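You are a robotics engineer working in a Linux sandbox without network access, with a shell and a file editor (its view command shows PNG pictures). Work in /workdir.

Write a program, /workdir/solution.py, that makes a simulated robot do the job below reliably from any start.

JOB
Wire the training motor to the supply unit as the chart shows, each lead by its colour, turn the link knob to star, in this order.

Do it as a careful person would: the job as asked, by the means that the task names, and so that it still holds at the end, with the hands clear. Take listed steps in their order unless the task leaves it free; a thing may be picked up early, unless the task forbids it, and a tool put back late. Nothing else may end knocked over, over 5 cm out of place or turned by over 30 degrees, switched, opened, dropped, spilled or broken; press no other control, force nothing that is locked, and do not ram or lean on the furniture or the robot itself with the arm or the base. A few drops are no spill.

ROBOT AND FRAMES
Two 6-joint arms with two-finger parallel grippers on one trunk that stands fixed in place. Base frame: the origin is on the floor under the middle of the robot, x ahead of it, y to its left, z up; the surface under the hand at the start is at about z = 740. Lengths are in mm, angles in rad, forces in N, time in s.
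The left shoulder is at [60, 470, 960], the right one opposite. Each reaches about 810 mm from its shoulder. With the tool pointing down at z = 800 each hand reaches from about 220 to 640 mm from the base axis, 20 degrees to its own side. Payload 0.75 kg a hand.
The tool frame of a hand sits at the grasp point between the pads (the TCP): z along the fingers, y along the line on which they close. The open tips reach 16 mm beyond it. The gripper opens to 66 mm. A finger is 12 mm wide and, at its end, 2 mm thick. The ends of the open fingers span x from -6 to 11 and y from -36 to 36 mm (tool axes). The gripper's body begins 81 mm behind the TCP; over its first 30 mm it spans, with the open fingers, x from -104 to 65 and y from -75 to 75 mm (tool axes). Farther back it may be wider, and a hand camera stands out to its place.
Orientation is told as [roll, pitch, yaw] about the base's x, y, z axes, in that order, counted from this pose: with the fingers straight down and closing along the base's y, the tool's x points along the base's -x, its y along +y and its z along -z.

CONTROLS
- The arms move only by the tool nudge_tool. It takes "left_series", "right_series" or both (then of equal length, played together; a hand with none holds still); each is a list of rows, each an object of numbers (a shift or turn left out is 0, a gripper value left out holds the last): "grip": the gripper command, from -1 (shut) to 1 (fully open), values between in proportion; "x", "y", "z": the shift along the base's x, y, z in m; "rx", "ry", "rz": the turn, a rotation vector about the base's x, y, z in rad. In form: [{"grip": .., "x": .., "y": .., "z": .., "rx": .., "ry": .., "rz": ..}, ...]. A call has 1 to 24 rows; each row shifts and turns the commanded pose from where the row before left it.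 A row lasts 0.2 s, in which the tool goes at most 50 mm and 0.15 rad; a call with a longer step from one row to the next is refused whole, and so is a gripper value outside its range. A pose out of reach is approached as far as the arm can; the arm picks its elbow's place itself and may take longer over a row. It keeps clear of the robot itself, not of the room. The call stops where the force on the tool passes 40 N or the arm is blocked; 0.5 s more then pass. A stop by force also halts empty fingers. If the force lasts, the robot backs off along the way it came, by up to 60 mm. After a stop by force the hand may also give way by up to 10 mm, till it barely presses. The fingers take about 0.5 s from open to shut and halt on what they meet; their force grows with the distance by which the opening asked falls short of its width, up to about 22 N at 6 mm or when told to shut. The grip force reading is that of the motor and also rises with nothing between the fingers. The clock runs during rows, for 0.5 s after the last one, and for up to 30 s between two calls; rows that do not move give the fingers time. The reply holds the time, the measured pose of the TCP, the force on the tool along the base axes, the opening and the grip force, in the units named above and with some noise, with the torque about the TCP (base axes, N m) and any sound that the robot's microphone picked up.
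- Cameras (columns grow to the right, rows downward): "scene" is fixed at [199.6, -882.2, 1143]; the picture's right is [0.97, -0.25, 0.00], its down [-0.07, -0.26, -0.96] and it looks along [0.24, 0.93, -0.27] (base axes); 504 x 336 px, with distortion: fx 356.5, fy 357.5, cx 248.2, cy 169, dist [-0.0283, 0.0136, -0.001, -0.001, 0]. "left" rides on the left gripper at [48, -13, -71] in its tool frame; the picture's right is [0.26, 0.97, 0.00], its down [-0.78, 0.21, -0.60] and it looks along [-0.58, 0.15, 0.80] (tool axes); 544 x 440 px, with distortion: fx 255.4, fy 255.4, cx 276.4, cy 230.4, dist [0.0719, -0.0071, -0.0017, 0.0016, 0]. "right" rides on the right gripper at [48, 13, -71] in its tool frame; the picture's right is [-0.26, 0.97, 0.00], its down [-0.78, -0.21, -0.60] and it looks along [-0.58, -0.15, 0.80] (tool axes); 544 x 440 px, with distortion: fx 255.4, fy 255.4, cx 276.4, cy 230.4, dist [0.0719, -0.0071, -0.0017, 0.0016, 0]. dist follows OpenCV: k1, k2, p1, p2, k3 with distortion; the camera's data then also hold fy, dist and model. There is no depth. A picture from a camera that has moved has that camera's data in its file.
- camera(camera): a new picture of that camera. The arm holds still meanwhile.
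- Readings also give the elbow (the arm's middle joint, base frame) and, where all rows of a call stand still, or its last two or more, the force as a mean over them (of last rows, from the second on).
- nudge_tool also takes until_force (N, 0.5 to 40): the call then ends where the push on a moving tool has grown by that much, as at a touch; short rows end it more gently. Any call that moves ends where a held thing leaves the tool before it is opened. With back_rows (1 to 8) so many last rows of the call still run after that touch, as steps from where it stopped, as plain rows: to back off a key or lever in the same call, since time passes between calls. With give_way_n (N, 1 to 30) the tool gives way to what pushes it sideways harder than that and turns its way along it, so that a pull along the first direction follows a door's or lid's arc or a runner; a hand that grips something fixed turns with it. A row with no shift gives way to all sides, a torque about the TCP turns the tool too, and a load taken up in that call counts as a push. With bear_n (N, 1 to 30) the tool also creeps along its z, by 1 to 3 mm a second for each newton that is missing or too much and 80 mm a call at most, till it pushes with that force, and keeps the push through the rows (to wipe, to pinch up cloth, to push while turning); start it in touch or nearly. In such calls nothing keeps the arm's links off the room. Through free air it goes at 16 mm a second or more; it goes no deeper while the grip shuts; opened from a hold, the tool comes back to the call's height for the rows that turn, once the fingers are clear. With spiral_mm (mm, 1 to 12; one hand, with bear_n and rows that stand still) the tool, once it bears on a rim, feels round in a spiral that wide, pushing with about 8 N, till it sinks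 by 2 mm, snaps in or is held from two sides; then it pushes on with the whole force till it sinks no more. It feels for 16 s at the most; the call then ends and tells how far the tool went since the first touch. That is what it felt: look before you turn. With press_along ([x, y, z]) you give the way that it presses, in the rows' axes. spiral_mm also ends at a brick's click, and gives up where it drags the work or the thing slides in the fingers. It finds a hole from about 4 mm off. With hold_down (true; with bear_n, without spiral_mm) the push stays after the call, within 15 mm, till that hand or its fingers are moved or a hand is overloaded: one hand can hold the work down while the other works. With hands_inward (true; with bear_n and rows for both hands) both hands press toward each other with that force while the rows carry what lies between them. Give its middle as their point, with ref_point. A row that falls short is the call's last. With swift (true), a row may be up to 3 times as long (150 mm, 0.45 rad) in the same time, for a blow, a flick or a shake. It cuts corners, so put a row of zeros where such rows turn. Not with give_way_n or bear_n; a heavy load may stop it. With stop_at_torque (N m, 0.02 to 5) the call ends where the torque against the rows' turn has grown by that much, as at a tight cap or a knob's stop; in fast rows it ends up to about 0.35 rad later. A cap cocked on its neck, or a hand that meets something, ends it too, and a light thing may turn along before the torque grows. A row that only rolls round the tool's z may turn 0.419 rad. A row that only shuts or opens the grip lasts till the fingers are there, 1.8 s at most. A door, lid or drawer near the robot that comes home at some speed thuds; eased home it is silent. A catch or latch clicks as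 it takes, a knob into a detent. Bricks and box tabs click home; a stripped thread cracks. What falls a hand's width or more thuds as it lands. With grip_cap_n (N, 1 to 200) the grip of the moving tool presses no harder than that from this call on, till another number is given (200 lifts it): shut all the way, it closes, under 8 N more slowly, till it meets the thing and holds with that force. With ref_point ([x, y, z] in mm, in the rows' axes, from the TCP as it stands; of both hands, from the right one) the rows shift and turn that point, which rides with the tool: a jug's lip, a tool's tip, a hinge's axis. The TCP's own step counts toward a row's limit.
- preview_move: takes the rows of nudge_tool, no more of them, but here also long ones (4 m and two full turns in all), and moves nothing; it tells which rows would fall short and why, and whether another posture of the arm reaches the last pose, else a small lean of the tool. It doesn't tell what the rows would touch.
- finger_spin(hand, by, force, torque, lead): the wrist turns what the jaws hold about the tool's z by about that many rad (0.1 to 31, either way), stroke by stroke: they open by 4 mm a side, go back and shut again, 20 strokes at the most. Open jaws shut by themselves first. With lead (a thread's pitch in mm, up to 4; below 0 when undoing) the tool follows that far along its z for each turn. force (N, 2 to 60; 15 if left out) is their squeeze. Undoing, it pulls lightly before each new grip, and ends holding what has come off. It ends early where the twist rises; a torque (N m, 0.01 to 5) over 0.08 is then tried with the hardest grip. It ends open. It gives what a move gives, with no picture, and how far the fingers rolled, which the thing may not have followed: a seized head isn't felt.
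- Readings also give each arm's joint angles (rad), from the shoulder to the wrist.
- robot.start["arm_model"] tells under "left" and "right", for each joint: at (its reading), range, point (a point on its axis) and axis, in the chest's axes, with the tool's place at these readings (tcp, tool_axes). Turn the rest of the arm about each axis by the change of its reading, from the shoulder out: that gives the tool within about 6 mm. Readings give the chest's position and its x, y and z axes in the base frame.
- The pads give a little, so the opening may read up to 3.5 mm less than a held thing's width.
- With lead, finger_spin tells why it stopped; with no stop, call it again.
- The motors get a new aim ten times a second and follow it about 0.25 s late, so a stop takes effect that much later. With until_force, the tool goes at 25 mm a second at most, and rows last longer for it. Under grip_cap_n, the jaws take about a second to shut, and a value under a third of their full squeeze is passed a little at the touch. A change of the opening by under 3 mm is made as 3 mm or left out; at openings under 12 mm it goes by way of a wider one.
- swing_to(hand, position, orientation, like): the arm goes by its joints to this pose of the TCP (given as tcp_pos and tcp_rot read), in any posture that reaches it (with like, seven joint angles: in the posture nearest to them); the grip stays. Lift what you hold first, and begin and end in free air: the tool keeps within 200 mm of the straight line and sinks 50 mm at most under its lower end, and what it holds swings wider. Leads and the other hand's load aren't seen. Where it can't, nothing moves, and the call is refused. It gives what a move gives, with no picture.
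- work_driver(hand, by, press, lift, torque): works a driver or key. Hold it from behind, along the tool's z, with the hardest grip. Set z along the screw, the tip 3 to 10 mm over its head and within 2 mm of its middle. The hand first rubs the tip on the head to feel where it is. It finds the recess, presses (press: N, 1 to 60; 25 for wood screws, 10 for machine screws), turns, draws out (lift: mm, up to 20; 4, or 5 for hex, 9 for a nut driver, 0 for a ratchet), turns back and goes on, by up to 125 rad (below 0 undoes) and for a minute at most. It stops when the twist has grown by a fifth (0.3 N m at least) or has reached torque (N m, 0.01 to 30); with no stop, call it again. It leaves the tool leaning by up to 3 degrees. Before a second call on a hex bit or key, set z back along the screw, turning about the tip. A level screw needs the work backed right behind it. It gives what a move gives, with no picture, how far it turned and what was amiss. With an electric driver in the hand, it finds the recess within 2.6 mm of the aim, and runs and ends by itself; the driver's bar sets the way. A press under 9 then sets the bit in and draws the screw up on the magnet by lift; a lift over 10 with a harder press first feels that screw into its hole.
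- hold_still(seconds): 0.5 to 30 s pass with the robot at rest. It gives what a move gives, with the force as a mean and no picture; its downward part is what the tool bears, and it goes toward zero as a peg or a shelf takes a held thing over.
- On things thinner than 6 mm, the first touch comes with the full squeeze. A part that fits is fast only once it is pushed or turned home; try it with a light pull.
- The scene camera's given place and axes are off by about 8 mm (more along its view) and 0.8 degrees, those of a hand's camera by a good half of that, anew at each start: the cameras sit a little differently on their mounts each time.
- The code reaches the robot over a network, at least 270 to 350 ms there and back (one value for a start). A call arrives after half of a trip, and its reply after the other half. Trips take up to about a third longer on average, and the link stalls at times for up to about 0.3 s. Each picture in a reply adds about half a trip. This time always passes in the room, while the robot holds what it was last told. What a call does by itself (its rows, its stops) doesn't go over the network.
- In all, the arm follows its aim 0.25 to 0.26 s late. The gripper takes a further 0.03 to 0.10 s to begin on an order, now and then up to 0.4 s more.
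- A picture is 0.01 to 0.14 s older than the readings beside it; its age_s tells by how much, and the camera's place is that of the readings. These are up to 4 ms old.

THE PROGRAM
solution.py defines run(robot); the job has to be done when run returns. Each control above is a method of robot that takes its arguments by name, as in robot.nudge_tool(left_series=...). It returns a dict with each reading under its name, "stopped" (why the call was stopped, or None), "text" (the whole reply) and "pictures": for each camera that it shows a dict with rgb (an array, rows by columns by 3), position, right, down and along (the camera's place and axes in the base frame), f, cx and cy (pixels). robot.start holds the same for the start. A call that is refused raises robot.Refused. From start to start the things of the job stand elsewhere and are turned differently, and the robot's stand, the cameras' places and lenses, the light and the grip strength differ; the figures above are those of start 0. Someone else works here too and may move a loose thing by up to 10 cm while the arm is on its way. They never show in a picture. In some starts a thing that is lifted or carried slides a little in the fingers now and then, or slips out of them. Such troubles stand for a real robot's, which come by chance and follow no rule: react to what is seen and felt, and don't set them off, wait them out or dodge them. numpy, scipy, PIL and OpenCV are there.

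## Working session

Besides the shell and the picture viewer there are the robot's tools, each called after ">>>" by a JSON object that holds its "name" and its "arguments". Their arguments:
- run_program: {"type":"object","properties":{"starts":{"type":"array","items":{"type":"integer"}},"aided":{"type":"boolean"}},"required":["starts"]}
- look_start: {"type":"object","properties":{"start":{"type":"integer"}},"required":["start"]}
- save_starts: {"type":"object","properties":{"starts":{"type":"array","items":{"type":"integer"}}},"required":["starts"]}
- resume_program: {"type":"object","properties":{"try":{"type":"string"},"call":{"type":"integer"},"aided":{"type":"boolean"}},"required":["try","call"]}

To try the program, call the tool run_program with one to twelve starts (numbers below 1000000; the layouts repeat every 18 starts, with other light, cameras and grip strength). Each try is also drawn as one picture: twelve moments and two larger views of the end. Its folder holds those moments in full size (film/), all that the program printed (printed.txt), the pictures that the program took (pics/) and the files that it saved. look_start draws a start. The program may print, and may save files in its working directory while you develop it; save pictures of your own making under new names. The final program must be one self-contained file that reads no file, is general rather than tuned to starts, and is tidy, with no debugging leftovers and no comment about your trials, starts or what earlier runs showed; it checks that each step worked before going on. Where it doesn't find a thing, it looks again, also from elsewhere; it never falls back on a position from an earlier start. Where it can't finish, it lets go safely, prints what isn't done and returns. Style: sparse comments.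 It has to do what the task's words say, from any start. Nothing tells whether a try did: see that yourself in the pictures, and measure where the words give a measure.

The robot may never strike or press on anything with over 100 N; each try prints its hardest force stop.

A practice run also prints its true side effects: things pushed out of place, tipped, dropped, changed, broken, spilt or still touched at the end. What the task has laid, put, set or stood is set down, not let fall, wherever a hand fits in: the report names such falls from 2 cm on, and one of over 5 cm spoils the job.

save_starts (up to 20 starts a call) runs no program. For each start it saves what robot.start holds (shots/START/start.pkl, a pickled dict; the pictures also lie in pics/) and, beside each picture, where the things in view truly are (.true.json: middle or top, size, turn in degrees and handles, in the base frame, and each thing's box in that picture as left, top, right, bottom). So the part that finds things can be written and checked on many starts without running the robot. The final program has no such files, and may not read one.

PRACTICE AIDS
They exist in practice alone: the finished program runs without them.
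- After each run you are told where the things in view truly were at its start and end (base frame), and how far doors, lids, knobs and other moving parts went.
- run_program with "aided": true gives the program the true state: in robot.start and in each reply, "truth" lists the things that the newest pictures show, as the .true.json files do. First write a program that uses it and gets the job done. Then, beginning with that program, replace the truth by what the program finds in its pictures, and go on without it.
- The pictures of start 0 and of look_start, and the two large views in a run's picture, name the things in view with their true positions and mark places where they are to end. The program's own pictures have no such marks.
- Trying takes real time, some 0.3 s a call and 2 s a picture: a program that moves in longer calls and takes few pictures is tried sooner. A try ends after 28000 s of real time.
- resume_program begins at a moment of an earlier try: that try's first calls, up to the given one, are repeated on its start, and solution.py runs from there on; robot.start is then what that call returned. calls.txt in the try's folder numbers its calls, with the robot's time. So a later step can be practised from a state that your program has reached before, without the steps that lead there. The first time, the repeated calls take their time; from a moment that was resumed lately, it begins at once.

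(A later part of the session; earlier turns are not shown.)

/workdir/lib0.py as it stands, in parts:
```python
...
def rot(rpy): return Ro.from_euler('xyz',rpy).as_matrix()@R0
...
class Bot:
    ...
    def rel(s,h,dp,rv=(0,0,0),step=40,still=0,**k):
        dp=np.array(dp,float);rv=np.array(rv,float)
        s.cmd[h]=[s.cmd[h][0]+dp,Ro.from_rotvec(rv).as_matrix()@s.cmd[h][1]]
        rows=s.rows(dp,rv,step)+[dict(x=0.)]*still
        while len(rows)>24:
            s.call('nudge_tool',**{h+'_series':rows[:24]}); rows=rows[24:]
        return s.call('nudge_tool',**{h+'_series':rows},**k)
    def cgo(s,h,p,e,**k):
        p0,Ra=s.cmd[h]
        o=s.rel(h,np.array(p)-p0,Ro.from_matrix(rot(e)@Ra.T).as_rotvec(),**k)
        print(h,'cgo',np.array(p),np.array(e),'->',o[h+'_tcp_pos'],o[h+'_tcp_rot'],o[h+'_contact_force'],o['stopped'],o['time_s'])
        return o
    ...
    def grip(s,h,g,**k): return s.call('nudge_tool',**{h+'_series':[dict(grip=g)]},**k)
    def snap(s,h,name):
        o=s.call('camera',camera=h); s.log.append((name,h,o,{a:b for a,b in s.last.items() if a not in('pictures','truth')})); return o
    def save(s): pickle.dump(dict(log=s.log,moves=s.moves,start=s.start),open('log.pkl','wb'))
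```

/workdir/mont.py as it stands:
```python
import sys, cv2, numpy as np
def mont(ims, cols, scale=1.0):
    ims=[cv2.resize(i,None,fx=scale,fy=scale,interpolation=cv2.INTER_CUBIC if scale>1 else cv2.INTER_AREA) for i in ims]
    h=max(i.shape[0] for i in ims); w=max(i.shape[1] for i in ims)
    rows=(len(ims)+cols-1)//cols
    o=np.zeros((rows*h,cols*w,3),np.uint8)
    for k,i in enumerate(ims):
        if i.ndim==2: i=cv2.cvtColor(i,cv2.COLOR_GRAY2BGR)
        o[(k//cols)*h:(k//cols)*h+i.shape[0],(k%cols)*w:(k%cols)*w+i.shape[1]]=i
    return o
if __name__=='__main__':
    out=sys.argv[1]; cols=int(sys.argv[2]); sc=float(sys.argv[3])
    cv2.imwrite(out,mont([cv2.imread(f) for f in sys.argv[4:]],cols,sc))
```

```bash
cd /workdir; cat > kin0.py <<'E'
import numpy as np
from scipy.spatial.transform import Rotation as Ro
IDX=[0,1,3,4,5,6]
class Kin:
    def __init__(s,start,h):
        m=start['arm_model'][h]
        s.at=np.array(m['at'])[IDX]; s.pt=np.array(m['point'])[IDX]+start['chest position']; s.ax=np.array(m['axis'])[IDX]
        s.ax/=np.linalg.norm(s.ax,axis=1,keepdims=True)
        s.tcp=np.array(m['tcp'])+start['chest position']; s.R=Ro.from_matrix(np.array(m['tool_axes']).T).as_matrix()
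    def fk(s,q,full=False):
        R=np.eye(3);t=np.zeros(3);P=[];A=[]
        for i in range(6):
            P.append(R@s.pt[i]+t);A.append(R@s.ax[i])
            Ri=Ro.from_rotvec(s.ax[i]*(q[i]-s.at[i])).as_matrix()
            t=t+R@(s.pt[i]-Ri@s.pt[i]);R=R@Ri
        p=R@s.tcp+t
        if full: return p,R@s.R,np.array(P),np.array(A)
        return p,R@s.R
    def jac(s,q):
        p,R,P,A=s.fk(q,True); return p,R,np.r_[np.cross(A,p-P).T,A.T]
    def ik(s,p,R,q):
        q=np.array(q,float)
        for i in range(8):
            p0,R0,J=s.jac(q)
            q+=np.linalg.solve(J,np.r_[p-p0,Ro.from_matrix(R@R0.T).as_rotvec()])
        return q
E
cat > fit1.py <<'E'
import sys,pickle
from lib0 import *
from kin0 import *
from scipy.optimize import least_squares
run=sys.argv[1]
D=pickle.load(open(f'runs/{run}/log.pkl','rb'));S=pickle.load(open(f'runs/{run}/sfm.pkl','rb'))
L=[l for l in D['log'] if l[0]!='g']
K={h:Kin(D['start'],h) for h in('left','right')}
dat=[]
for i,l in enumerate(L):
    h=l[1];r=l[3];pic=l[2]['pictures'][h]
    q=np.array(r[h+'_joint angles'])[IDX]
    p,R,P,A=K[h].fk(q,True)
    pr,Rr=np.array(r[h+'_tcp_pos']),rot(r[h+'_tcp_rot'])
    Rc=np.c_[pic['right'],pic['down'],pic['along']]
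    mv=[m for m in D['moves'] if m[2]['time_s']==r['time_s']][0]
    qc=K[h].ik(*mv[3][h],q)
    tc=Rr.T@(pic['position']-pr);Rm=Rr.T@Rc
    if i%10==0: print(h,'fk err',p-pr,np.degrees(Ro.from_matrix(R@Rr.T).as_rotvec()),'cam',tc,np.degrees(Ro.from_matrix(Rm).as_rotvec()),'cmd-q',np.degrees(qc-q))
    # gravity torques
    ms=[(0.6,(P[1]+P[2])/2,2),(0.6,(P[2]+P[4])/2,3),(0.8,P[4]+(p-P[4])*.45-R[:,0]*15,6)]
    tau=np.array([sum(np.dot(A[j],np.cross(c-P[j],[0,0,-9.81*m]))/1e3 for m,c,n in ms if j<n) for j in range(6)])
    dat.append(dict(h=h,q=q,qc=qc,tc=tc,Rm=Rm,tau=tau,ok=S['cnt'][i]>=40,C=S['C'][i],R=S['R'][i]))
for i,d in enumerate(dat):
    d['dir']=np.sign(d['qc']-dat[i-1]['qc']) if i%30 else np.zeros(6)
TC={h:np.mean([d['tc'] for d in dat if d['h']==h],0) for h in K};RM={h:Ro.from_matrix([d['Rm'] for d in dat if d['h']==h]).mean().as_matrix() for h in K}
pickle.dump((dat,TC,RM),open(f'runs/{run}/dat.pkl','wb'))
def model(x,d,use):
    a=x[7:].reshape(2,-1)[int(d['h']=='right')]
    q=d['q']+a[:6]+use[0]*a[12:18]*d['tau']+use[1]*a[18:24]*d['dir']+use[2]*a[24:30]*np.tanh(d['tau']/.05)+use[3]*a[30:36]*(d['q']-K[d['h']].at)
    p,R=K[d['h']].fk(q)
    return p+R@(TC[d['h']]+a[6:9]),R@Ro.from_rotvec(a[9:12]).as_matrix()@RM[d['h']]
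def res(x,use,raw=False):
    G=Ro.from_rotvec(x[3:6]).as_matrix();o=[]
    for d in dat:
        if not d['ok']: continue
        C,R=model(x,d,use);c0=np.array([400,0,900])
        o.append(np.r_[(1+x[6])*G@(d['C']-c0)+c0+x[:3]-C,np.degrees(Ro.from_matrix(G@d['R']@R.T).as_rotvec())*4])
    o=np.array(o)
    if raw: return o
    return np.r_[o.ravel(),x[7:]/np.tile([.05]*6+[5]*3+[.02]*3+[.05]*24,2)]
for use in([0,0,0,0],[1,0,0,0],[0,1,0,0],[0,0,1,0],[0,0,0,1],[1,1,1,1]):
    f=least_squares(res,np.zeros(7+72),args=(use,),loss='soft_l1',x_scale='jac',max_nfev=15)
    o=res(f.x,use,True);o[:,3:]/=4
    print(use,'rms',np.sqrt((o**2).mean(0)),'med',np.median(abs(o),0),'G',f.x[:3],np.degrees(f.x[3:6]),f.x[6]*100)
    if use[0]==use[1]==use[2]==use[3]:
      for a in f.x[7:].reshape(2,-1):
        print('  off',np.degrees(a[:6]),'cam',a[6:9],np.degrees(a[9:12])); 
        if use[0]: print('   flex',np.degrees(a[12:18]),'dir',np.degrees(a[18:24]),'gsign',np.degrees(a[24:30]),'gain',a[30:]*100)
E
python3 fit1.py 004_start0;python3 fit1.py 004_start11
```

```text
left fk err [ 0.1   0.12 -0.05] [ 0.   -0.01 -0.05] cam [ 47.7  -13.65 -70.03] [-31.16 -23.85  72.51] cmd-q [ 0.34  1.77 -0.38 -1.66 -0.42  1.86]
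left fk err [0.72 0.22 0.24] [-0.14 -0.13  0.15] cam [ 46.92 -13.45 -70.  ] [-31.16 -23.92  72.41] cmd-q [ 0.51  0.43 -0.5  -1.14 -0.29  0.29]
left fk err [-0.16  0.13  0.  ] [ 0.06  0.07 -0.08] cam [ 47.91 -13.91 -70.41] [-31.21 -23.87  72.56] cmd-q [ 0.4   1.19 -2.23 -0.11  1.09  0.85]
right fk err [ 0.08 -0.1  -0.16] [ 0.02  0.06 -0.07] cam [ 47.58  13.7  -70.74] [-25.51 -33.32 100.77] cmd-q [-0.3   0.04 -0.72  0.97 -0.86  0.02]
right fk err [-0.04  0.03 -0.  ] [0.02 0.03 0.08] cam [ 47.16  11.83 -71.18] [-25.74 -33.18 100.84] cmd-q [ 0.11  0.71 -1.2  -0.65 -0.17  0.8 ]
right fk err [0.07 0.2  0.31] [ 0.06 -0.06 -0.06] cam [ 46.94  12.8  -70.94] [-25.68 -33.27 100.8 ] cmd-q [ 0.24  0.79 -0.67  0.09 -0.35  0.13]
[0, 0, 0, 0] rms [0.5  0.71 0.66 0.11 0.14 0.1 ] med [0.31 0.26 0.39 0.05 0.06 0.06] G [-3.35 -0.29 -1.62] [0.22 0.86 1.02] 1.1912767559781934
  off [-0.33 -0.04 -0.17  1.05  1.17  0.35] cam [ 3.34  0.3  -2.3 ] [ 0.52 -0.36 -0.1 ]
  off [-0.47 -0.06 -0.02  1.14  1.25 -2.18] cam [ 1.66 -1.2   4.65] [-0.6  -0.57 -0.21]
[1, 0, 0, 0] rms [0.5  0.71 0.66 0.11 0.13 0.1 ] med [0.28 0.26 0.39 0.06 0.07 0.06] G [-3.34  0.07 -1.41] [0.25 0.85 1.04] 1.1958870946567917
[0, 1, 0, 0] rms [0.49 0.71 0.65 0.11 0.13 0.1 ] med [0.27 0.29 0.39 0.05 0.06 0.05] G [-3.24 -0.21 -1.79] [0.21 0.85 1.03] 1.1999773045098332
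[0, 0, 1, 0] rms [0.51 0.7  0.65 0.11 0.13 0.1 ] med [0.33 0.29 0.39 0.05 0.07 0.06] G [-3.33 -0.25 -1.63] [0.23 0.86 1.02] 1.192227189250959
[0, 0, 0, 1] rms [0.49 0.68 0.63 0.11 0.13 0.11] med [0.31 0.24 0.37 0.06 0.06 0.06] G [-3.35 -0.45 -1.41] [0.21 0.86 1.01] 1.02280190657806
[1, 1, 1, 1] rms [0.49 0.62 0.56 0.11 0.13 0.1 ] med [0.23 0.26 0.33 0.05 0.06 0.06] G [-3.63 -1.05 -2.62] [0.25 0.91 0.97] 1.0884528384172236
  off [-0.31 -0.06 -0.1   1.06  1.21  0.39] cam [ 3.2   0.23 -2.39] [ 0.5  -0.38 -0.11]
   flex [ 0.    0.05 -0.02  0.35 -0.23  0.02] dir [ 0.02 -0.01  0.01 -0.    0.01  0.01] gsign [-0.   -0.06 -0.1  -0.01  0.06 -0.02] gain [-0.36 -0.27  0.04  0.38  0.24 -0.01]
  off [-0.51  0.95  0.21  1.2   0.73 -2.16] cam [ 1.47 -1.08  3.95] [-0.63 -0.57 -0.22]
   flex [ 0.   -0.4   0.07  0.73 -0.39  0.03] dir [-0.01  0.01  0.    0.02 -0.02  0.01] gsign [-0.    0.95  0.21 -0.1   0.12 -0.2 ] gain [-0.04  1.88 -1.02  0.46 -0.25  0.12]
left fk err [-0.44 -0.24 -0.46] [-0.05  0.07 -0.07] cam [ 48.98 -12.69 -70.25] [-31.07 -23.89  72.4 ] cmd-q [-0.3   1.16 -0.63 -1.12  0.14  1.46]
left fk err [-0.14  0.05  0.  ] [ 0.02 -0.1  -0.02] cam [ 48.8  -12.71 -70.12] [-31.15 -23.9   72.4 ] cmd-q [ 0.15  0.31 -0.88 -0.63  0.44  0.04]
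left fk err [-0.14  0.42 -0.26] [-0.01  0.04  0.12] cam [ 48.66 -12.96 -70.49] [-31.21 -23.81  72.4 ] cmd-q [ 0.28  0.43 -1.52  0.    0.91  0.42]
right fk err [-0.44 -0.06  0.09] [-0.04 -0.07  0.03] cam [ 47.46  11.9  -71.23] [-25.66 -33.28 100.79] cmd-q [-0.51 -0.56  0.6   1.13 -1.48  0.14]
right fk err [-0.12  0.36 -0.11] [-0.03 -0.04  0.11] cam [ 48.78  12.31 -71.02] [-25.67 -33.28 100.71] cmd-q [ 0.08  0.71 -0.65 -0.89 -0.66  0.78]
right fk err [ 0.37  0.23 -0.21] [ 0.05 -0.01 -0.03] cam [ 48.37  11.98 -70.82] [-25.62 -33.28 100.84] cmd-q [ 0.32  0.78  0.39  0.1  -1.31  0.6 ]
[0, 0, 0, 0] rms [0.47 0.35 0.41 0.07 0.1  0.07] med [0.18 0.23 0.31 0.04 0.06 0.05] G [-4.33 12.21  1.97] [1.69 1.3  2.63] 1.340715825861604
  off [-1.04 -0.42  0.55 -0.46  3.46  2.29] cam [ 6.04 -0.03 -5.64] [-0.03 -0.59 -0.34]
  off [ 0.18 -0.31  0.    2.44 -0.39 -3.4 ] cam [-2.89  1.16 -0.65] [ 0.35  0.2  -0.46]
[1, 0, 0, 0] rms [0.46 0.35 0.39 0.07 0.1  0.07] med [0.17 0.23 0.28 0.05 0.07 0.05] G [-4.17 11.99  1.75] [1.68 1.3  2.61] 1.3473173652102102
[0, 1, 0, 0] rms [0.46 0.35 0.36 0.07 0.1  0.07] med [0.18 0.21 0.24 0.05 0.07 0.04] G [-4.24 12.2   1.58] [1.67 1.32 2.63] 1.3578784105412582
[0, 0, 1, 0] rms [0.47 0.35 0.41 0.07 0.1  0.07] med [0.17 0.24 0.31 0.04 0.06 0.05] G [-4.35 12.18  1.95] [1.7  1.3  2.63] 1.3435699440925224
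[0, 0, 0, 1] rms [0.45 0.36 0.39 0.07 0.1  0.06] med [0.18 0.23 0.3  0.04 0.06 0.05] G [-4.16 12.15  1.54] [1.68 1.3  2.62] 1.5317725836992082
[1, 1, 1, 1] rms [0.44 0.35 0.35 0.07 0.09 0.06] med [0.15 0.19 0.2  0.05 0.05 0.05] G [-4.34 12.18  0.68] [1.66 1.33 2.63] 1.5788898392634538
  off [-1.05 -0.27  0.45 -0.42  3.59  2.25] cam [ 6.02  0.05 -5.2 ] [-0.02 -0.6  -0.34]
   flex [ 0.    0.02 -0.08 -0.08  0.03 -0.02] dir [ 0.01 -0.04 -0.    0.02 -0.06 -0.01] gsign [ 0.   -0.27  0.45  0.01  0.05 -0.09] gain [ 0.35  0.02  0.16 -0.03  0.79  0.12]
  off [ 0.22  0.04 -0.15  2.45 -0.4  -3.36] cam [-2.83  1.08 -0.25] [ 0.36  0.19 -0.46]
   flex [ 0.   -0.06  0.1   0.01 -0.09  0.04] dir [-0.02  0.02  0.02 -0.   -0.02 -0.04] gsign [-0.    0.04 -0.15 -0.01 -0.02 -0.11] gain [ 0.39  0.67  0.25 -0.04  0.06  0.2 ]
```

```bash
cd /workdir; mkdir -p src; cat > src/a_base.py <<'E'
"""Wire the training motor to the supply unit as the chart shows, then turn the link knob to star."""
import itertools

import cv2
import numpy as np
from scipy import ndimage, sparse
from scipy.optimize import least_squares
from scipy.sparse.linalg import spsolve
from scipy.spatial.transform import Rotation

HANDS = ("left", "right")
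JOINTS = [0, 1, 3, 4, 5, 6]
UP = np.array([0.0, 0.0, 1.0])
TOOL_DOWN = np.diag([-1.0, 1.0, -1.0])


def unit(v):
    v = np.asarray(v, float)
    return v / np.linalg.norm(v, axis=-1, keepdims=True)


def turn(vector):
    return Rotation.from_rotvec(vector).as_matrix()


def turn_between(a, b):
    return Rotation.from_matrix(b @ a.T).as_rotvec()


def attitude(roll=0.0, pitch=0.0, yaw=0.0):
    return Rotation.from_euler("xyz", [roll, pitch, yaw]).as_matrix() @ TOOL_DOWN


def skew(v):
    return np.cross(np.eye(3), v[..., None, :])


class Chain:
    """An arm's kinematics, with the errors of its joint readings and of its camera's mount."""

    def __init__(self, start, hand):
        model = start["arm_model"][hand]
        chest = np.array(start["chest position"], float)
        self.at = np.array(model["at"])[JOINTS]
        self.limits = np.array(model["range"])[JOINTS]
        self.points = np.array(model["point"])[JOINTS] + chest
        self.axes = unit(np.array(model["axis"])[JOINTS])
        self.tcp = np.array(model["tcp"]) + chest
        self.tool = Rotation.from_matrix(np.array(model["tool_axes"]).T).as_matrix()
        place, axes = camera_pose(start["pictures"][hand])
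        self.mount = self.tool.T @ (place - self.tcp), self.tool.T @ axes
        self.error = np.zeros(12)

    def links(self, q):
        R, t, points, axes = np.eye(3), np.zeros(3), [], []
        for point, axis, step in zip(self.points, self.axes, turn(self.axes * (q - self.at)[:, None])):
            points.append(R @ point + t)
            axes.append(R @ axis)
            t = t + R @ (point - step @ point)
            R = R @ step
        return R @ self.tcp + t, R @ self.tool, np.array(points), np.array(axes)

    def pose(self, q):
        return self.links(q)[:2]

    def true_pose(self, q):
        return self.pose(q + self.error[:6])

    def solve(self, p, R, q):
        """The joints near q for this pose, or None where it is out of reach."""
        q = np.array(q, float)
        for _ in range(40):
            p0, R0, points, axes = self.links(q)
            miss = np.r_[p - p0, 200 * turn_between(R0, R)]
            if np.linalg.norm(miss) < 0.005:
                return q
            J = np.r_[np.cross(axes, p0 - points).T, 200 * axes.T]
            step = np.linalg.solve(J.T @ J + 4 * np.eye(6), J.T @ miss)
            q += step * min(1.0, 0.4 / np.abs(step).max())
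        return None

    def camera(self, q):
        p, R = self.true_pose(q)
        return p + R @ (self.mount[0] + self.error[6:9]), R @ turn(self.error[9:]) @ self.mount[1]

    def camera_slopes(self, q):
        """How the camera's place and turn change with each of the twelve errors."""
        _, R, points, axes = self.links(q + self.error[:6])
        place, none = self.camera(q)[0], np.zeros((3, 3))
        return np.block([[np.cross(axes, place - points).T, R, none], [axes.T, none, R]])


def camera_pose(picture):
    axes = np.column_stack([picture[k] for k in ("right", "down", "along")])
    return np.array(picture["position"], float), Rotation.from_matrix(axes).as_matrix()


class View:
    """A hand camera's picture with the joints at which it was taken."""

    def __init__(self, picture, chain, q, opening):
        self.rgb, self.chain, self.opening = picture["rgb"], chain, opening
        self.f = np.array([picture["f"], picture.get("fy", picture["f"])])
        self.centre = np.array([picture["cx"], picture["cy"]])
        self.dist = np.array(picture.get("dist", np.zeros(5)), float)
        place, axes = camera_pose(picture)
        R = axes @ chain.mount[1].T
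        exact = chain.solve(place - R @ chain.mount[0], R, q)
        self.q = q if exact is None else exact
        self.update()

    def update(self):
        self.place, self.axes = self.chain.camera(self.q)
        self.tcp, self.tool = self.chain.true_pose(self.q)

    def project(self, points):
        local = (np.asarray(points, float) - self.place) @ self.axes
        n = local[..., :2] / np.maximum(local[..., 2:], 1e-3)
        x, y = n[..., 0], n[..., 1]
        r2 = np.minimum(x * x + y * y, 4.0)
        k1, k2, p1, p2, k3 = self.dist
        s = 1 + r2 * (k1 + r2 * (k2 + r2 * k3))
        bent = np.stack([x * s + 2 * p1 * x * y + p2 * (r2 + 2 * x * x),
                         y * s + 2 * p2 * x * y + p1 * (r2 + 2 * y * y)], -1)
        return np.clip(bent * self.f + self.centre, -1e4, 1e4)

    def straighten(self, pixels):
        K = np.array([[self.f[0], 0, self.centre[0]], [0, self.f[1], self.centre[1]], [0, 0, 1]])
        pixels = np.asarray(pixels, float).reshape(-1, 1, 2)
        return cv2.undistortPointsIter(pixels, K, self.dist, None, None, (3, 20, 1e-8))[:, 0]

    def rays(self, straight):
        return unit(np.c_[straight, np.ones(len(straight))] @ self.axes.T)

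    def inside(self, pixels, margin=2):
        rows, columns = self.rgb.shape[:2]
        return ((pixels >= margin) & (pixels <= np.array([columns, rows]) - 1 - margin)).all(-1)
E
cat > src/b_calib.py <<'E'


# Calibration: the joint readings and camera mounts are fitted to features seen from many poses.

ERROR_SPREAD = np.r_[np.radians([1, 1, 1, 2.5, 2.5, 2.5]), [4.0] * 3, np.radians([0.5] * 3)]
VIEW_SPREAD = np.r_[[0.15] * 3, np.radians([0.04] * 3)]


def find_features(view, hidden):
    grey = cv2.cvtColor(view.rgb, cv2.COLOR_RGB2GRAY)
    free = 255 * (1 - cv2.dilate(hidden.astype(np.uint8), np.ones((13, 13))))
    points, marks = cv2.SIFT_create(900, contrastThreshold=0.02).detectAndCompute(grey, free)
    if len(points) < 10:
        return None
    spots = view.straighten(np.array([p.pt for p in points]) - 0.25)
    return spots, np.sqrt(marks / marks.sum(1, keepdims=True)), np.array([p.size for p in points])


def link_features(views, features, matches, gate):
    parent = {}

    def root(a):
        while parent.setdefault(a, a) != a:
            parent[a] = a = parent[parent[a]]
        return a

    for (i, j), pairs in matches.items():
        first, second = features[i][0][pairs[:, 0]], features[j][0][pairs[:, 1]]
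        a, b, base = views[i].rays(first), views[j].rays(second), views[j].place - views[i].place
        normal = np.cross(a, b)
        area = np.linalg.norm(normal, axis=1) + 1e-9
        s, t = (np.sum(np.cross(base, d) * normal, 1) / area ** 2 for d in (b, a))
        size = features[i][2][pairs[:, 0]] * s / (features[j][2][pairs[:, 1]] * t + 1e-9)
        good = (np.minimum(s, t) > 40) & (s < 900) & (np.abs(normal @ base) / area < gate * s)
        good &= (size > 0.55) & (size < 1.8)
        if good.sum() < 8:
            continue
        if gate > 0.01:
            _, agree = cv2.findEssentialMat(first[good], second[good], np.eye(3), cv2.RANSAC, 0.999, 0.004)
            if agree is None or agree.sum() < 14:
                continue
            good[good] = agree[:, 0] > 0
        for p, q in pairs[good]:
            parent[root((i, p))] = root((j, q))
    tracks = {}
    for a in list(parent):
        tracks.setdefault(root(a), []).append(a)
    return [t for t in tracks.values() if len({a[0] for a in t}) >= max(3, 0.8 * len(t))]


def adjust(chains, views, features, tracks, coarse):
    """Bundle adjustment; returns how many sightings agree, per view."""
    seen_in = np.array([a[0] for t in tracks for a in t])
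    mark = np.repeat(np.arange(len(tracks)), [len(t) for t in tracks])
    spots = np.array([features[i][0][k] for t in tracks for i, k in t])
    owner = np.array([chains.index(v.chain) for v in views])
    rays = unit(np.einsum("nij,nj->ni", np.array([v.axes for v in views])[seen_in], np.c_[spots, np.ones(len(spots))]))
    across = np.eye(3) - rays[:, :, None] * rays[:, None]
    A, b = np.tile(1e-6 * np.eye(3), (len(tracks), 1, 1)), np.zeros((len(tracks), 3, 1))
    np.add.at(A, mark, across)
    np.add.at(b, mark, across @ np.array([v.place for v in views])[seen_in, :, None])
    marks = np.linalg.solve(A, b)[..., 0]
    shake = np.zeros((len(views), 6))
    n_arm, n_view = 12 * len(chains), 6 * len(views)
    columns = np.c_[12 * owner[seen_in, None] + np.arange(12), n_arm + 6 * seen_in[:, None] + np.arange(6),
                    n_arm + n_view + 3 * mark[:, None] + np.arange(3)]
    prior = 1 / np.r_[np.tile(ERROR_SPREAD, len(chains)), np.tile(VIEW_SPREAD, len(views)), np.full(marks.size, 100)] ** 2
    focal = views[0].f[0]
    for step in range(16 if coarse else 8):
        places = (np.array([v.place for v in views]) + shake[:, :3])[seen_in]
        axes = (turn(shake[:, 3:]) @ np.array([v.axes for v in views]))[seen_in]
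        slopes = np.array([v.chain.camera_slopes(v.q) for v in views])[seen_in]
        reach = marks[mark] - places
        local = np.einsum("nji,nj->ni", axes, reach)
        depth = np.maximum(local[:, 2:], 20)
        miss = (local[:, :2] / depth - spots) * focal
        size = np.linalg.norm(miss, axis=1)
        scale = max(0.5, 15 * 0.7 ** step) if coarse else 0.5
        weight = (local[:, 2] > 20) / np.sqrt(1 + (size / scale) ** 2) / max(0.4, scale / 2)
        J = np.zeros((len(mark), 2, 3))
        J[:, 0, 0] = J[:, 1, 1] = focal / depth[:, 0]
        J[:, :, 2] = -focal * local[:, :2] / depth ** 2
        by_mark = J @ axes.transpose(0, 2, 1) * weight[:, None, None]
        by_view = np.concatenate([-by_mark, by_mark @ skew(reach)], 2)
        J = sparse.csr_matrix((np.concatenate([by_view @ slopes, by_view, by_mark], 2).ravel(),
                               (np.repeat(np.arange(2 * len(mark)), 21), np.repeat(columns, 2, 0).ravel())),
                              shape=(2 * len(mark), len(prior)))
        now = np.r_[np.concatenate([c.error for c in chains]), shake.ravel(), np.zeros(marks.size)]
        change = spsolve((J.T @ J + sparse.diags(prior)).tocsc(), -J.T @ (miss * weight[:, None]).ravel() - prior * now)
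        for k, chain in enumerate(chains):
            chain.error = chain.error + change[12 * k:12 * k + 12]
        shake += change[n_arm:n_arm + n_view].reshape(-1, 6)
        marks += change[n_arm + n_view:].reshape(-1, 3)
        for view in views:
            view.update()
    return np.bincount(seen_in[size < 1], minlength=len(views))


def calibrate(chains, views, hidden):
    """Fits the errors of both arms; returns how many sightings bear out each view."""
    features = [find_features(v, h) for v, h in zip(views, hidden)]
    matcher, matches = cv2.BFMatcher(), {}
    for i, j in itertools.combinations([k for k, f in enumerate(features) if f], 2):
        pairs = [(a.queryIdx, a.trainIdx) for a, b in matcher.knnMatch(features[i][1], features[j][1], k=2)
                 if a.distance < 0.8 * b.distance]
        if len(pairs) >= 8:
            matches[i, j] = np.array(pairs)
    support = np.zeros(len(views), int)
    for gate in (0.15, 0.03, 0.005):
        tracks = link_features(views, features, matches, gate)
        if len(tracks) < 20:
            break
        support = adjust(chains, views, features, tracks, gate > 0.01)
    return support
E
cat > dev.py <<'E'
import glob,pickle,time,sys,json
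for f in sorted(glob.glob('/workdir/src/*.py')): exec(compile(open(f).read(),f,'exec'))
from mont import mont
np.set_printoptions(precision=2,suppress=True,linewidth=220)
def load0(run):
    D=pickle.load(open(f'/workdir/runs/{run}/log.pkl','rb'))
    ch={h:Chain(D['start'],h) for h in HANDS}
    V=[View(l[2]['pictures'][l[1]],ch[l[1]],np.array(l[3][l[1]+'_joint angles'])[JOINTS],l[3][l[1]+'_gripper_width']) for l in D['log']]
    return D,ch,V
def bgr(a): return cv2.cvtColor(np.ascontiguousarray(a),cv2.COLOR_RGB2BGR)
def errstr(e): return f'off {np.degrees(e[:6])} cam {e[6:9]} {np.degrees(e[9:])}'
E
cat > t3.py <<'E'
exec(open('dev.py').read())
for run in ('004_start0','004_start11'):
    D,ch,V=load0(run)
    W=[v for v,l in zip(V,D['log']) if l[0]!='g']
    hid={id(ch[h]):np.percentile([v.rgb.max(2) for v in W if v.chain is ch[h]],75,axis=0)<85 for h in ch}
    for sel in (list(range(0,10))+list(range(30,40)),list(range(10,20))+list(range(40,50)),list(range(20,30))+list(range(50,60)),range(60)):
        for c in ch.values(): c.error=np.zeros(12)
        for v in V: v.update()
        t=time.time();U=[W[i] for i in sel]
        s=calibrate(list(ch.values()),U,[hid[id(v.chain)] for v in U])
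        print(run,round(time.time()-t,1),s[:20])
        for h in ch: print('   ',errstr(ch[h].error),'tcp',ch[h].true_pose(ch[h].solve(np.array([480,100 if h=='left' else -100,790.]),attitude(),ch[h].at))[0])
    pickle.dump({h:ch[h].error for h in ch},open(f'runs/{run}/err.pkl','wb'))
E
python3 t3.py
```

```text
004_start0 3.5 [ 90  26 108  28 160  64 117 146 126  47  32  33  33   0  57  35  14  40  18  16]
    off [-0.33  0.06 -0.27  1.01  1.08  0.55] cam [ 3.05 -0.44 -1.31] [ 0.42 -0.3  -0.03] tcp [478.06 101.58 790.78]
    off [-0.55 -0.17 -0.07  1.09  1.45 -2.5 ] cam [ 0.98 -1.88  5.35] [-0.64 -0.45 -0.07] tcp [ 477.97 -104.07  792.04]
004_start0 5.0 [101  97  83 112 127 114 109  32  26  85  36  52  33  75  82   0 132 133  77  30]
    off [-0.37  0.06 -0.3   0.99  1.19  0.51] cam [ 2.74 -0.14 -2.78] [ 0.48 -0.3  -0.03] tcp [478.16 102.07 790.96]
    off [-0.49 -0.22  0.1   1.17  1.27 -2.37] cam [ 0.23 -1.17  4.04] [-0.65 -0.41 -0.08] tcp [ 477.38 -103.52  791.72]
004_start0 3.1 [85  0 82 87 12 53 49 29 23 64 44 40 61 11 31 54 42 42 40 44]
    off [-0.41  0.1  -0.26  1.02  1.08  0.52] cam [ 3.1  -0.59 -1.41] [ 0.44 -0.3  -0.02] tcp [478.36 102.21 790.39]
    off [-0.49  0.    0.03  1.16  1.23 -2.38] cam [ 0.64 -1.14  3.53] [-0.56 -0.44 -0.08] tcp [ 477.29 -103.58  789.94]
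004_start0 61.0 [103 117 211  99 236 108 195 231 184  84 106 112 157 143 155 135 143 213  47 146]
    off [-0.34 -0.01 -0.27  1.02  1.12  0.47] cam [ 3.06 -0.26 -1.48] [ 0.46 -0.32 -0.03] tcp [478.1  101.54 791.45]
    off [-0.54 -0.16  0.08  1.15  1.26 -2.38] cam [ 0.62 -1.15  3.94] [-0.59 -0.43 -0.08] tcp [ 477.74 -103.97  791.26]
004_start11 3.7 [157  48 152  49 199  97 131 150 144  63   6  34  49   0  38  33  20  41  26  13]
    off [-0.91 -0.41  0.62 -0.58  3.42  2.52] cam [ 6.76  0.67 -5.11] [-0.06 -0.57 -0.13] tcp [476.5  117.28 791.41]
    off [ 0.25 -0.23  0.01  2.5  -0.31 -3.67] cam [-2.05 -0.17 -1.3 ] [ 0.22  0.12 -0.15] tcp [474.24 -90.83 792.38]
004_start11 4.1 [ 89  61  71 124  82 136  98  27  27  91  11   3  13  43  58   5  86  97  62  17]
    off [-1.07 -0.38  0.59 -0.48  3.43  2.43] cam [ 6.28  0.37 -4.45] [-0.04 -0.52 -0.12] tcp [477.24 118.12 791.16]
    off [ 0.2  -0.26  0.11  2.36 -0.53 -3.72] cam [-2.89  0.78 -0.19] [ 0.34  0.27 -0.17] tcp [475.12 -91.35 792.11]
004_start11 3.5 [ 97   0 115 108  20 108  62  74  47  83  40  45  71   7  32  29  13  30  39  31]
    off [-1.16 -0.19  0.59 -0.53  3.35  2.53] cam [ 6.75  0.38 -4.6 ] [-0.08 -0.57 -0.13] tcp [477.73 119.1  789.37]
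    off [ 0.22 -0.07  0.04  2.38 -0.63 -3.74] cam [-2.95  0.39 -0.26] [ 0.34  0.27 -0.16] tcp [475.07 -91.03 790.64]
004_start11 92.5 [231 115 268 127 310 166 202 248 218 123 135  67 192 173 102 182 168 232  45 192]
    off [-1.07 -0.45  0.62 -0.52  3.4   2.47] cam [ 6.52  0.66 -4.79] [-0.01 -0.52 -0.13] tcp [477.49 118.15 791.7 ]
    off [ 0.22 -0.29  0.08  2.4  -0.52 -3.72] cam [-2.73  0.82 -0.31] [ 0.37  0.26 -0.17] tcp [475.12 -90.96 792.67]
```

```bash
cd /workdir; cat > t4.py <<'E'
exec(open('dev.py').read())
run='004_start0'
D,ch,V=load0(run); E=pickle.load(open(f'runs/{run}/err.pkl','rb'))
for h in ch: ch[h].error=E[h]
for v in V: v.update()
W=[v for v,l in zip(V,D['log']) if l[0]!='g']
hid={id(ch[h]):cv2.dilate((np.percentile([v.rgb.max(2) for v in W if v.chain is ch[h]],75,axis=0)<85).astype(np.uint8),np.ones((7,7))) for h in ch}
def ortho(P,n,best=6):
    S=[];Q=[]
    for v in W:
        u=v.project(P).astype(np.float32)
        im=cv2.remap(v.rgb,u[...,0],u[...,1],cv2.INTER_CUBIC).astype(np.float32)
        ok=v.inside(u)&(cv2.remap(hid[id(v.chain)],u[...,0],u[...,1],cv2.INTER_NEAREST)==0)
        d=v.place-P;r=np.linalg.norm(d,axis=-1)
        S.append(im);Q.append(ok*np.maximum(d@n,0)/r**2)
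    S=np.array(S);Q=np.array(Q);i=np.argsort(-Q,0)[:best]
    return np.take_along_axis(S,i[...,None],0)
if __name__=='__main__':
  for (y0,y1) in((-190,-50),(30,170)):
    Y,Z=np.meshgrid(np.arange(y1,y0,-1.),np.arange(815,760,-1.))
    print([(x,round(float(ortho(np.stack([Y*0+x,Y,Z],-1),np.array([-1,0,0]),12).std(0).mean()),1)) for x in range(520,550,2)])
    Y,X=np.meshgrid(np.arange(y1,y0,-1.),np.arange(600,545,-1.))
    print([(z,round(float(ortho(np.stack([X,Y,X*0+z],-1),np.array([0,0,1]),12).std(0).mean()),1)) for z in range(810,830,2)])
E
python3 t4.py
```

```text
[(520, 22.4), (522, 20.1), (524, 17.2), (526, 13.2), (528, 10.9), (530, 15.0), (532, 18.8), (534, 21.8), (536, 24.3), (538, 26.4), (540, 28.3), (542, 30.3), (544, 32.2), (546, 33.7), (548, 34.9)]
[(810, 25.0), (812, 23.2), (814, 21.4), (816, 19.3), (818, 17.2), (820, 15.4), (822, 15.2), (824, 16.2), (826, 17.4), (828, 19.0)]
[(520, 28.6), (522, 25.6), (524, 21.9), (526, 16.8), (528, 11.9), (530, 18.0), (532, 23.5), (534, 27.9), (536, 31.5), (538, 34.6), (540, 37.5), (542, 39.8), (544, 41.5), (546, 42.9), (548, 43.8)]
[(810, 26.0), (812, 24.8), (814, 23.1), (816, 21.5), (818, 20.1), (820, 19.0), (822, 18.8), (824, 18.7), (826, 19.1), (828, 20.8)]
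```

```bash
cd /workdir; cat > t5.py <<'E'
exec(open('t4.py').read().split("if __name")[0])
def grid(im,a0,b0,s,da,db):
    im=bgr(im.clip(0,255).astype(np.uint8))
    for k in range(0,im.shape[1],int(20*s)): cv2.line(im,(k,0),(k,8),(0,0,255)); cv2.putText(im,str(int(b0+db*k/s)),(k+2,18),0,.35,(0,0,255))
    for k in range(0,im.shape[0],int(20*s)): cv2.line(im,(0,k),(8,k),(0,0,255)); cv2.putText(im,str(int(a0+da*k/s)),(10,k+4),0,.35,(0,0,255))
    return im
s=3.5
Y,Z=np.meshgrid(np.arange(220,-220,-1/s),np.arange(840,730,-1/s))
a=grid(np.median(ortho(np.stack([Y*0+527.7,Y,Z],-1),np.array([-1,0,0]),5),0),840,220,s,-1,-1)
Y,X=np.meshgrid(np.arange(220,-220,-1/s),np.arange(640,510,-1/s))
b=grid(np.median(ortho(np.stack([X,Y,X*0+821.2],-1),np.array([0,0,1]),5),0),640,220,s,-1,-1)
cv2.imwrite('v/a.png',np.vstack([b,a]))
E
python3 t5.py
```

```text
(no output)
```

View /workdir/v/a.png

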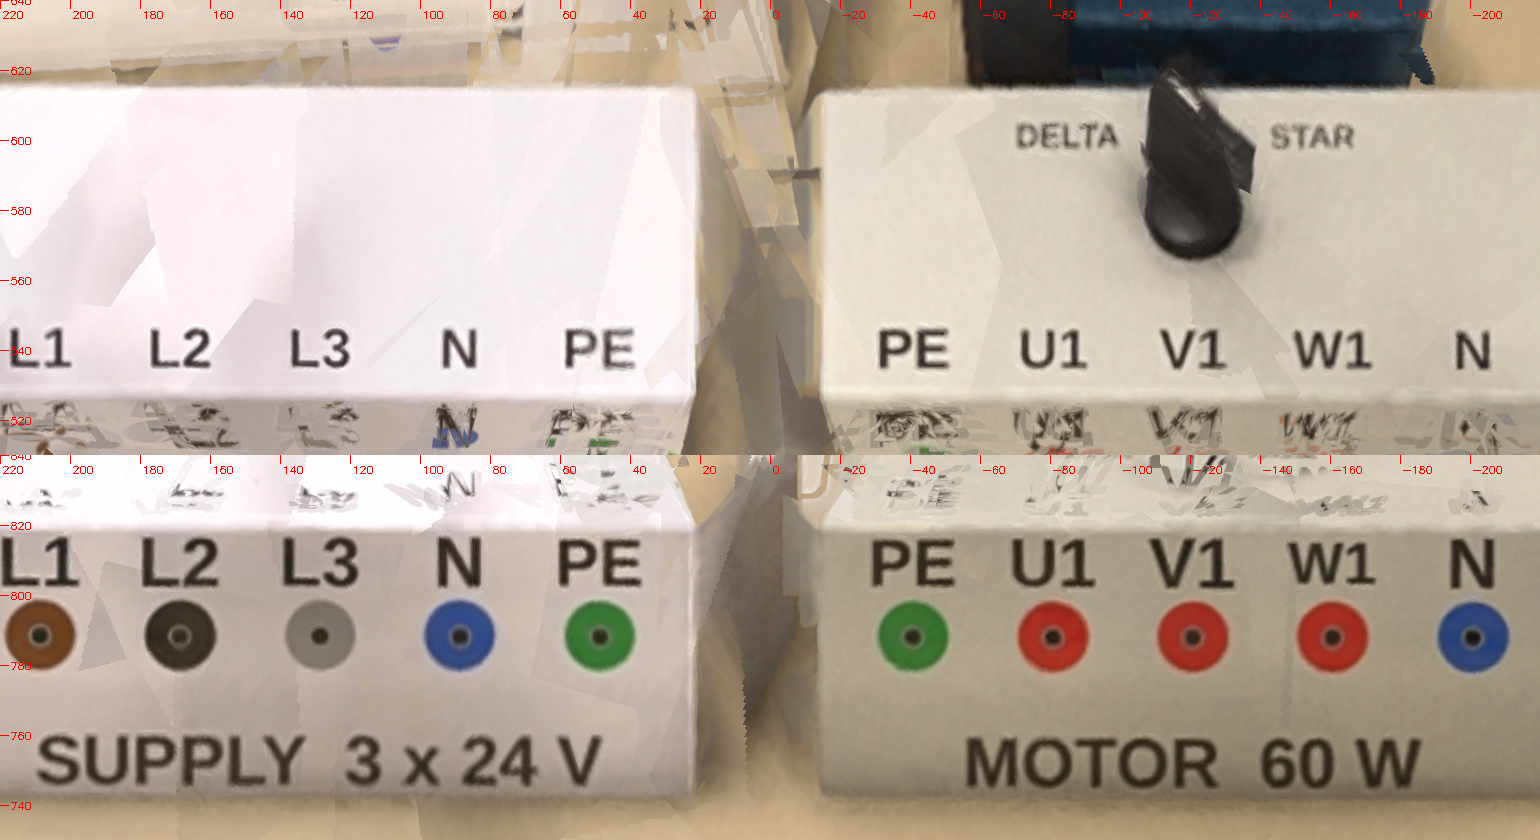

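```bash
cd /workdir; cat > t6.py <<'E'
exec(open('dev.py').read())
from lib0 import rot
for run in ('004_start0','004_start11'):
  D,ch,V=load0(run)
  for h in HANDS:
    c=ch[h];mv=[m for m in D['moves'] if h+'_series' in m[1] and 'grip' not in m[1][h+'_series'][0]]
    Q=np.array([np.array(m[2][h+'_joint angles'])[JOINTS] for m in mv])
    tau=[]
    for q,m in zip(Q,mv):
        p,R,P,A=c.links(q);J=np.r_[np.cross(A,p-P).T/1e3,A.T]
        tau.append(J.T@np.r_[m[2][h+'_contact_force'],m[2][h+'_moment']])
    tau=np.array(tau)
    def cmds(x): return np.array([c.solve(m[3][h][0]+x[:3],m[3][h][1]@turn(x[3:6]),q) for m,q in zip(mv,Q)])
    def res(x): return np.degrees(cmds(x)-Q-tau*x[6:12]-x[12:18]).ravel()
    f=least_squares(res,np.zeros(18),loss='soft_l1',f_scale=.2,x_scale='jac',diff_step=None,jac='3-point',max_nfev=10)
    R0=rot(D['start'][h+'_tcp_rot'])
    print(run,h,'dp',f.x[:3],'cmd rot',Rotation.from_matrix(R0@turn(f.x[3:6])@TOOL_DOWN).as_euler('xyz')*1000,'K',1/f.x[6:12],'bias',np.degrees(f.x[12:]),'rms',f.fun.reshape(-1,6).std(0))
    if run=='004_start0' and h=='left':
        QC=cmds(f.x)
        for i in range(1,14): print(np.degrees(QC[i]-QC[i-1]).round(0),np.degrees(QC[i]-Q[i]),tau[i])
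E
python3 t6.py
```

```text
004_start0 left dp [ 1.69 -0.45  9.06] cmd rot [  -1.75   -1.94 -450.95] K [-221.22  170.52 -241.89 -195.58  693.78  -20.86] bias [  0.06  -0.43  -1.09   0.     0.27 -25.44] rms [0.16 0.56 0.25 0.22 0.27 0.25]
[ -1.  18. -44.  41.  24.  -3.] [ -0.22  -0.23  -1.59   0.25   0.34 -25.27] [ 0.5   0.8   2.78 -0.32  1.84 -0.05]
[  5. -27.  50. -28. -34.   6.] [  0.18  -0.89  -0.63  -0.3   -0.14 -25.35] [-0.14  0.03 -2.2  -0.15 -1.24 -0.02]
[ 19.  18. -44.   0.  37. 109.] [  0.1    0.2   -1.94   0.07   0.6  -25.7 ] [-0.33  0.83  2.8  -0.01  1.69 -0.09]
[-25.  -4.  15.  -1. -23. -84.] [ -0.21  -0.7   -0.76   0.33   0.01 -26.34] [ 0.5  -0.28 -1.53  0.12 -0.88  0.07]
[ 12. -14.  22.  22.  -6.  -5.] [  0.3   -1.1   -0.67   0.26   0.21 -25.75] [-0.54  0.25 -2.05 -0.08 -1.33 -0.03]
[  3.  30. -60. -15.  42.  36.] [  0.28   0.    -1.77  -0.18   0.28 -25.28] [-0.83  1.34  3.11 -0.25  2.08 -0.09]
[ -2. -33.  54. -15. -19. -24.] [ -0.31  -1.09  -0.41  -0.06   0.04 -26.13] [ 0.79 -0.09 -2.17  0.19 -1.33  0.05]
[  7.   7. -12.  -4.   6. -11.] [  0.22   0.1   -1.62  -0.08   0.46 -26.06] [-0.92  0.2   2.22  0.17  1.33  0.1 ]
[-13.  16. -15.  16. -22.  61.] [ -0.11  -0.21  -1.35  -0.29  -0.19 -25.16] [ 0.15  0.5   2.55  0.02  1.7  -0.07]
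[ -21.   -1.   -2.   15.   28. -117.] [ -0.02  -0.11  -1.38  -0.05   0.5  -25.74] [ 0.03  0.44  2.19 -0.1   1.36  0.06]
[ 25.   7.   1.  -1. -35.  32.] [  0.05  -0.05  -1.95  -0.12   0.4  -25.06] [ 0.11  0.01  2.13 -0.09  1.54 -0.04]
[  2. -15.  22. -13.  20.   1.] [  0.26  -1.31  -0.41  -0.23   0.46 -25.41] [ 0.1   0.07 -2.3   0.03 -1.64 -0.02]
[-16.  10. -32.  10.  13. -23.] [  0.12  -0.02  -1.76   0.25   0.59 -25.59] [-0.07  1.3   3.06 -0.2   1.77  0.08]
004_start0 right dp [1.78 0.75 6.74] cmd rot [ -1.43   2.   438.63] K [ -182.17   152.92  -251.36 17333.32   420.64   -13.75] bias [ -0.02  -0.61  -0.65  -0.04  -0.11 -24.96] rms [0.21 0.71 0.35 0.25 0.32 0.23]
004_start11 left dp [ 1.69 -1.03  5.98] cmd rot [ -1.7   -1.31 455.15] K [  -171.25    175.95   -362.83   -277.22 -44518.95    -14.34] bias [ 0.21 -0.56 -1.06  0.02  0.29 26.41] rms [0.33 0.59 0.43 0.25 0.36 0.36]
004_start11 right dp [ 1.35  1.01 10.53] cmd rot [  1.54   0.49 520.63] K [-215.91  547.34 -284.13 -809.75  561.41  -16.65] bias [  0.11  -0.74  -0.57  -0.15  -0.06 -29.3 ] rms [0.27 0.67 0.67 0.22 0.5  0.33]
```

```bash
cd /workdir; cat src/a_base.py > solution.py; cat lib0.py >> solution.py; sed -i 's/^        print(h,.*$/        pass/; s/^            print(h,.*$/            pass/' solution.py; cat >> solution.py <<'E'
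def run(robot):
    b=Bot(robot)
    ch={h:Chain(robot.start,h) for h in HANDS}
    for h in HANDS: b.cmd[h]=[b.cmd[h][0]+[1.7,0,8],rot([0,0,0])]
    out=[]
    for h,sg in(('left',1),('right',-1)):
        c=ch[h]; oth='right' if h=='left' else 'left'
        b.cgo(oth,[330,-sg*420,1050],[0,0,0])
        b.cgo(h,[440,sg*100,870],[-sg*.15,-.25,0])
        rd=lambda: c.solve(*b.pose(h),np.array(b.last[h+'_joint angles'])[JOINTS])
        qc=c.solve(*b.cmd[h],rd())
        def jm(dq,n=1):
            nonlocal qc
            qc=qc+np.radians(dq)*np.array([1,1,-1,1,1,1])
            p,R=c.pose(qc)
            b.rel(h,p-b.cmd[h][0],turn_between(b.cmd[h][1],R),step=40)
            out.append((h,b.last['time_s'],qc.copy(),rd(),b.last[h+'_contact_force']))
        for d in [.25]*8+[0]*3+[-.25]*10+[0]*3+[.25]*8+[-2,2,-1,-1,0,0]: jm(d)
    # look at the right gripper
    b.cgo('right',[400,-150,900],[0,0,0]); b.grip('right',-0.4)
    b.cgo('left',[400,60,900],[0,-.9,-1.57],still=2); 
    for yaw in (0,.78,1.57,-1.57):
        b.cgo('right',[400,-150,850],[0,0,yaw],still=3); b.snap('left',yaw); b.snap('right',yaw)
    b.cgo('left',[400,-40,900],[0,-.9,-1.57],still=2); 
    for yaw in (-1.57,0):
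        b.cgo('right',[400,-130,890],[0,0,yaw],still=3); b.snap('left',yaw); b.snap('right',yaw)
    pickle.dump(out,open('fr.pkl','wb'))
    b.save()
E
```

```text
(no output)
```

>>> {"name": "run_program", "arguments": {"starts": [0]}}

```text
start 0: the program ran to its end; ended at 131 s after 103 calls; force stops 0; side effects: none; picture: runs/005_start0/film.png
truly, at the start (base frame, mm): brown lead middle [382.0, -70.0, 743.0]; brown plug middle [404.0, 182.0, 746.0], turned -11.0 degrees; brown plug middle [390.0, -327.0, 746.0], turned 40.0 degrees; black lead middle [463.0, 18.0, 743.0]; black plug middle [465.0, 279.0, 746.0], turned 46.0 degrees; black plug middle [461.0, -245.0, 746.0], turned 55.0 degrees; grey lead middle [294.0, -33.0, 743.0]; grey plug middle [294.0, 230.0, 746.0], turned 50.0 degrees; grey plug middle [294.0, -294.0, 746.0], turned 46.0 degrees; blue lead middle [422.0, 34.0, 743.0]; blue plug middle [414.0, 296.0, 746.0], turned 80.0 degrees; blue plug middle [433.0, -227.0, 746.0], turned 91.0 degrees; green lead middle [404.0, -78.0, 744.0]; green plug middle [441.0, 179.0, 746.0], turned 155.0 degrees; green plug middle [354.0, -334.0, 746.0], turned -29.0 degrees; link knob middle [582.0, -120.0, 830.0], turned to -45.0 degrees (shut -45.0, open 45.0)
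truly, at the end (base frame, mm): brown lead middle [382.0, -70.0, 743.0]; brown plug middle [404.0, 182.0, 746.0], turned -11.0 degrees; brown plug middle [390.0, -327.0, 746.0], turned 40.0 degrees; black lead middle [463.0, 18.0, 743.0]; black plug middle [465.0, 279.0, 746.0], turned 46.0 degrees; black plug middle [461.0, -245.0, 746.0], turned 55.0 degrees; grey lead middle [294.0, -33.0, 743.0]; grey plug middle [294.0, 230.0, 746.0], turned 50.0 degrees; grey plug middle [294.0, -294.0, 746.0], turned 46.0 degrees; blue lead middle [422.0, 34.0, 743.0]; blue plug middle [414.0, 296.0, 746.0], turned 80.0 degrees; blue plug middle [433.0, -227.0, 746.0], turned 91.0 degrees; green lead middle [404.0, -78.0, 744.0]; green plug middle [441.0, 179.0, 746.0], turned 155.0 degrees; green plug middle [354.0, -334.0, 746.0], turned -29.0 degrees; link knob middle [582.0, -120.0, 830.0], turned to -45.0 degrees (shut -45.0, open 45.0)
truly, parts that move: link knob turns from -45 (shut) to 45 (open) degrees: -45 at the start, -45 to -45 on the way, -45 at the end
```

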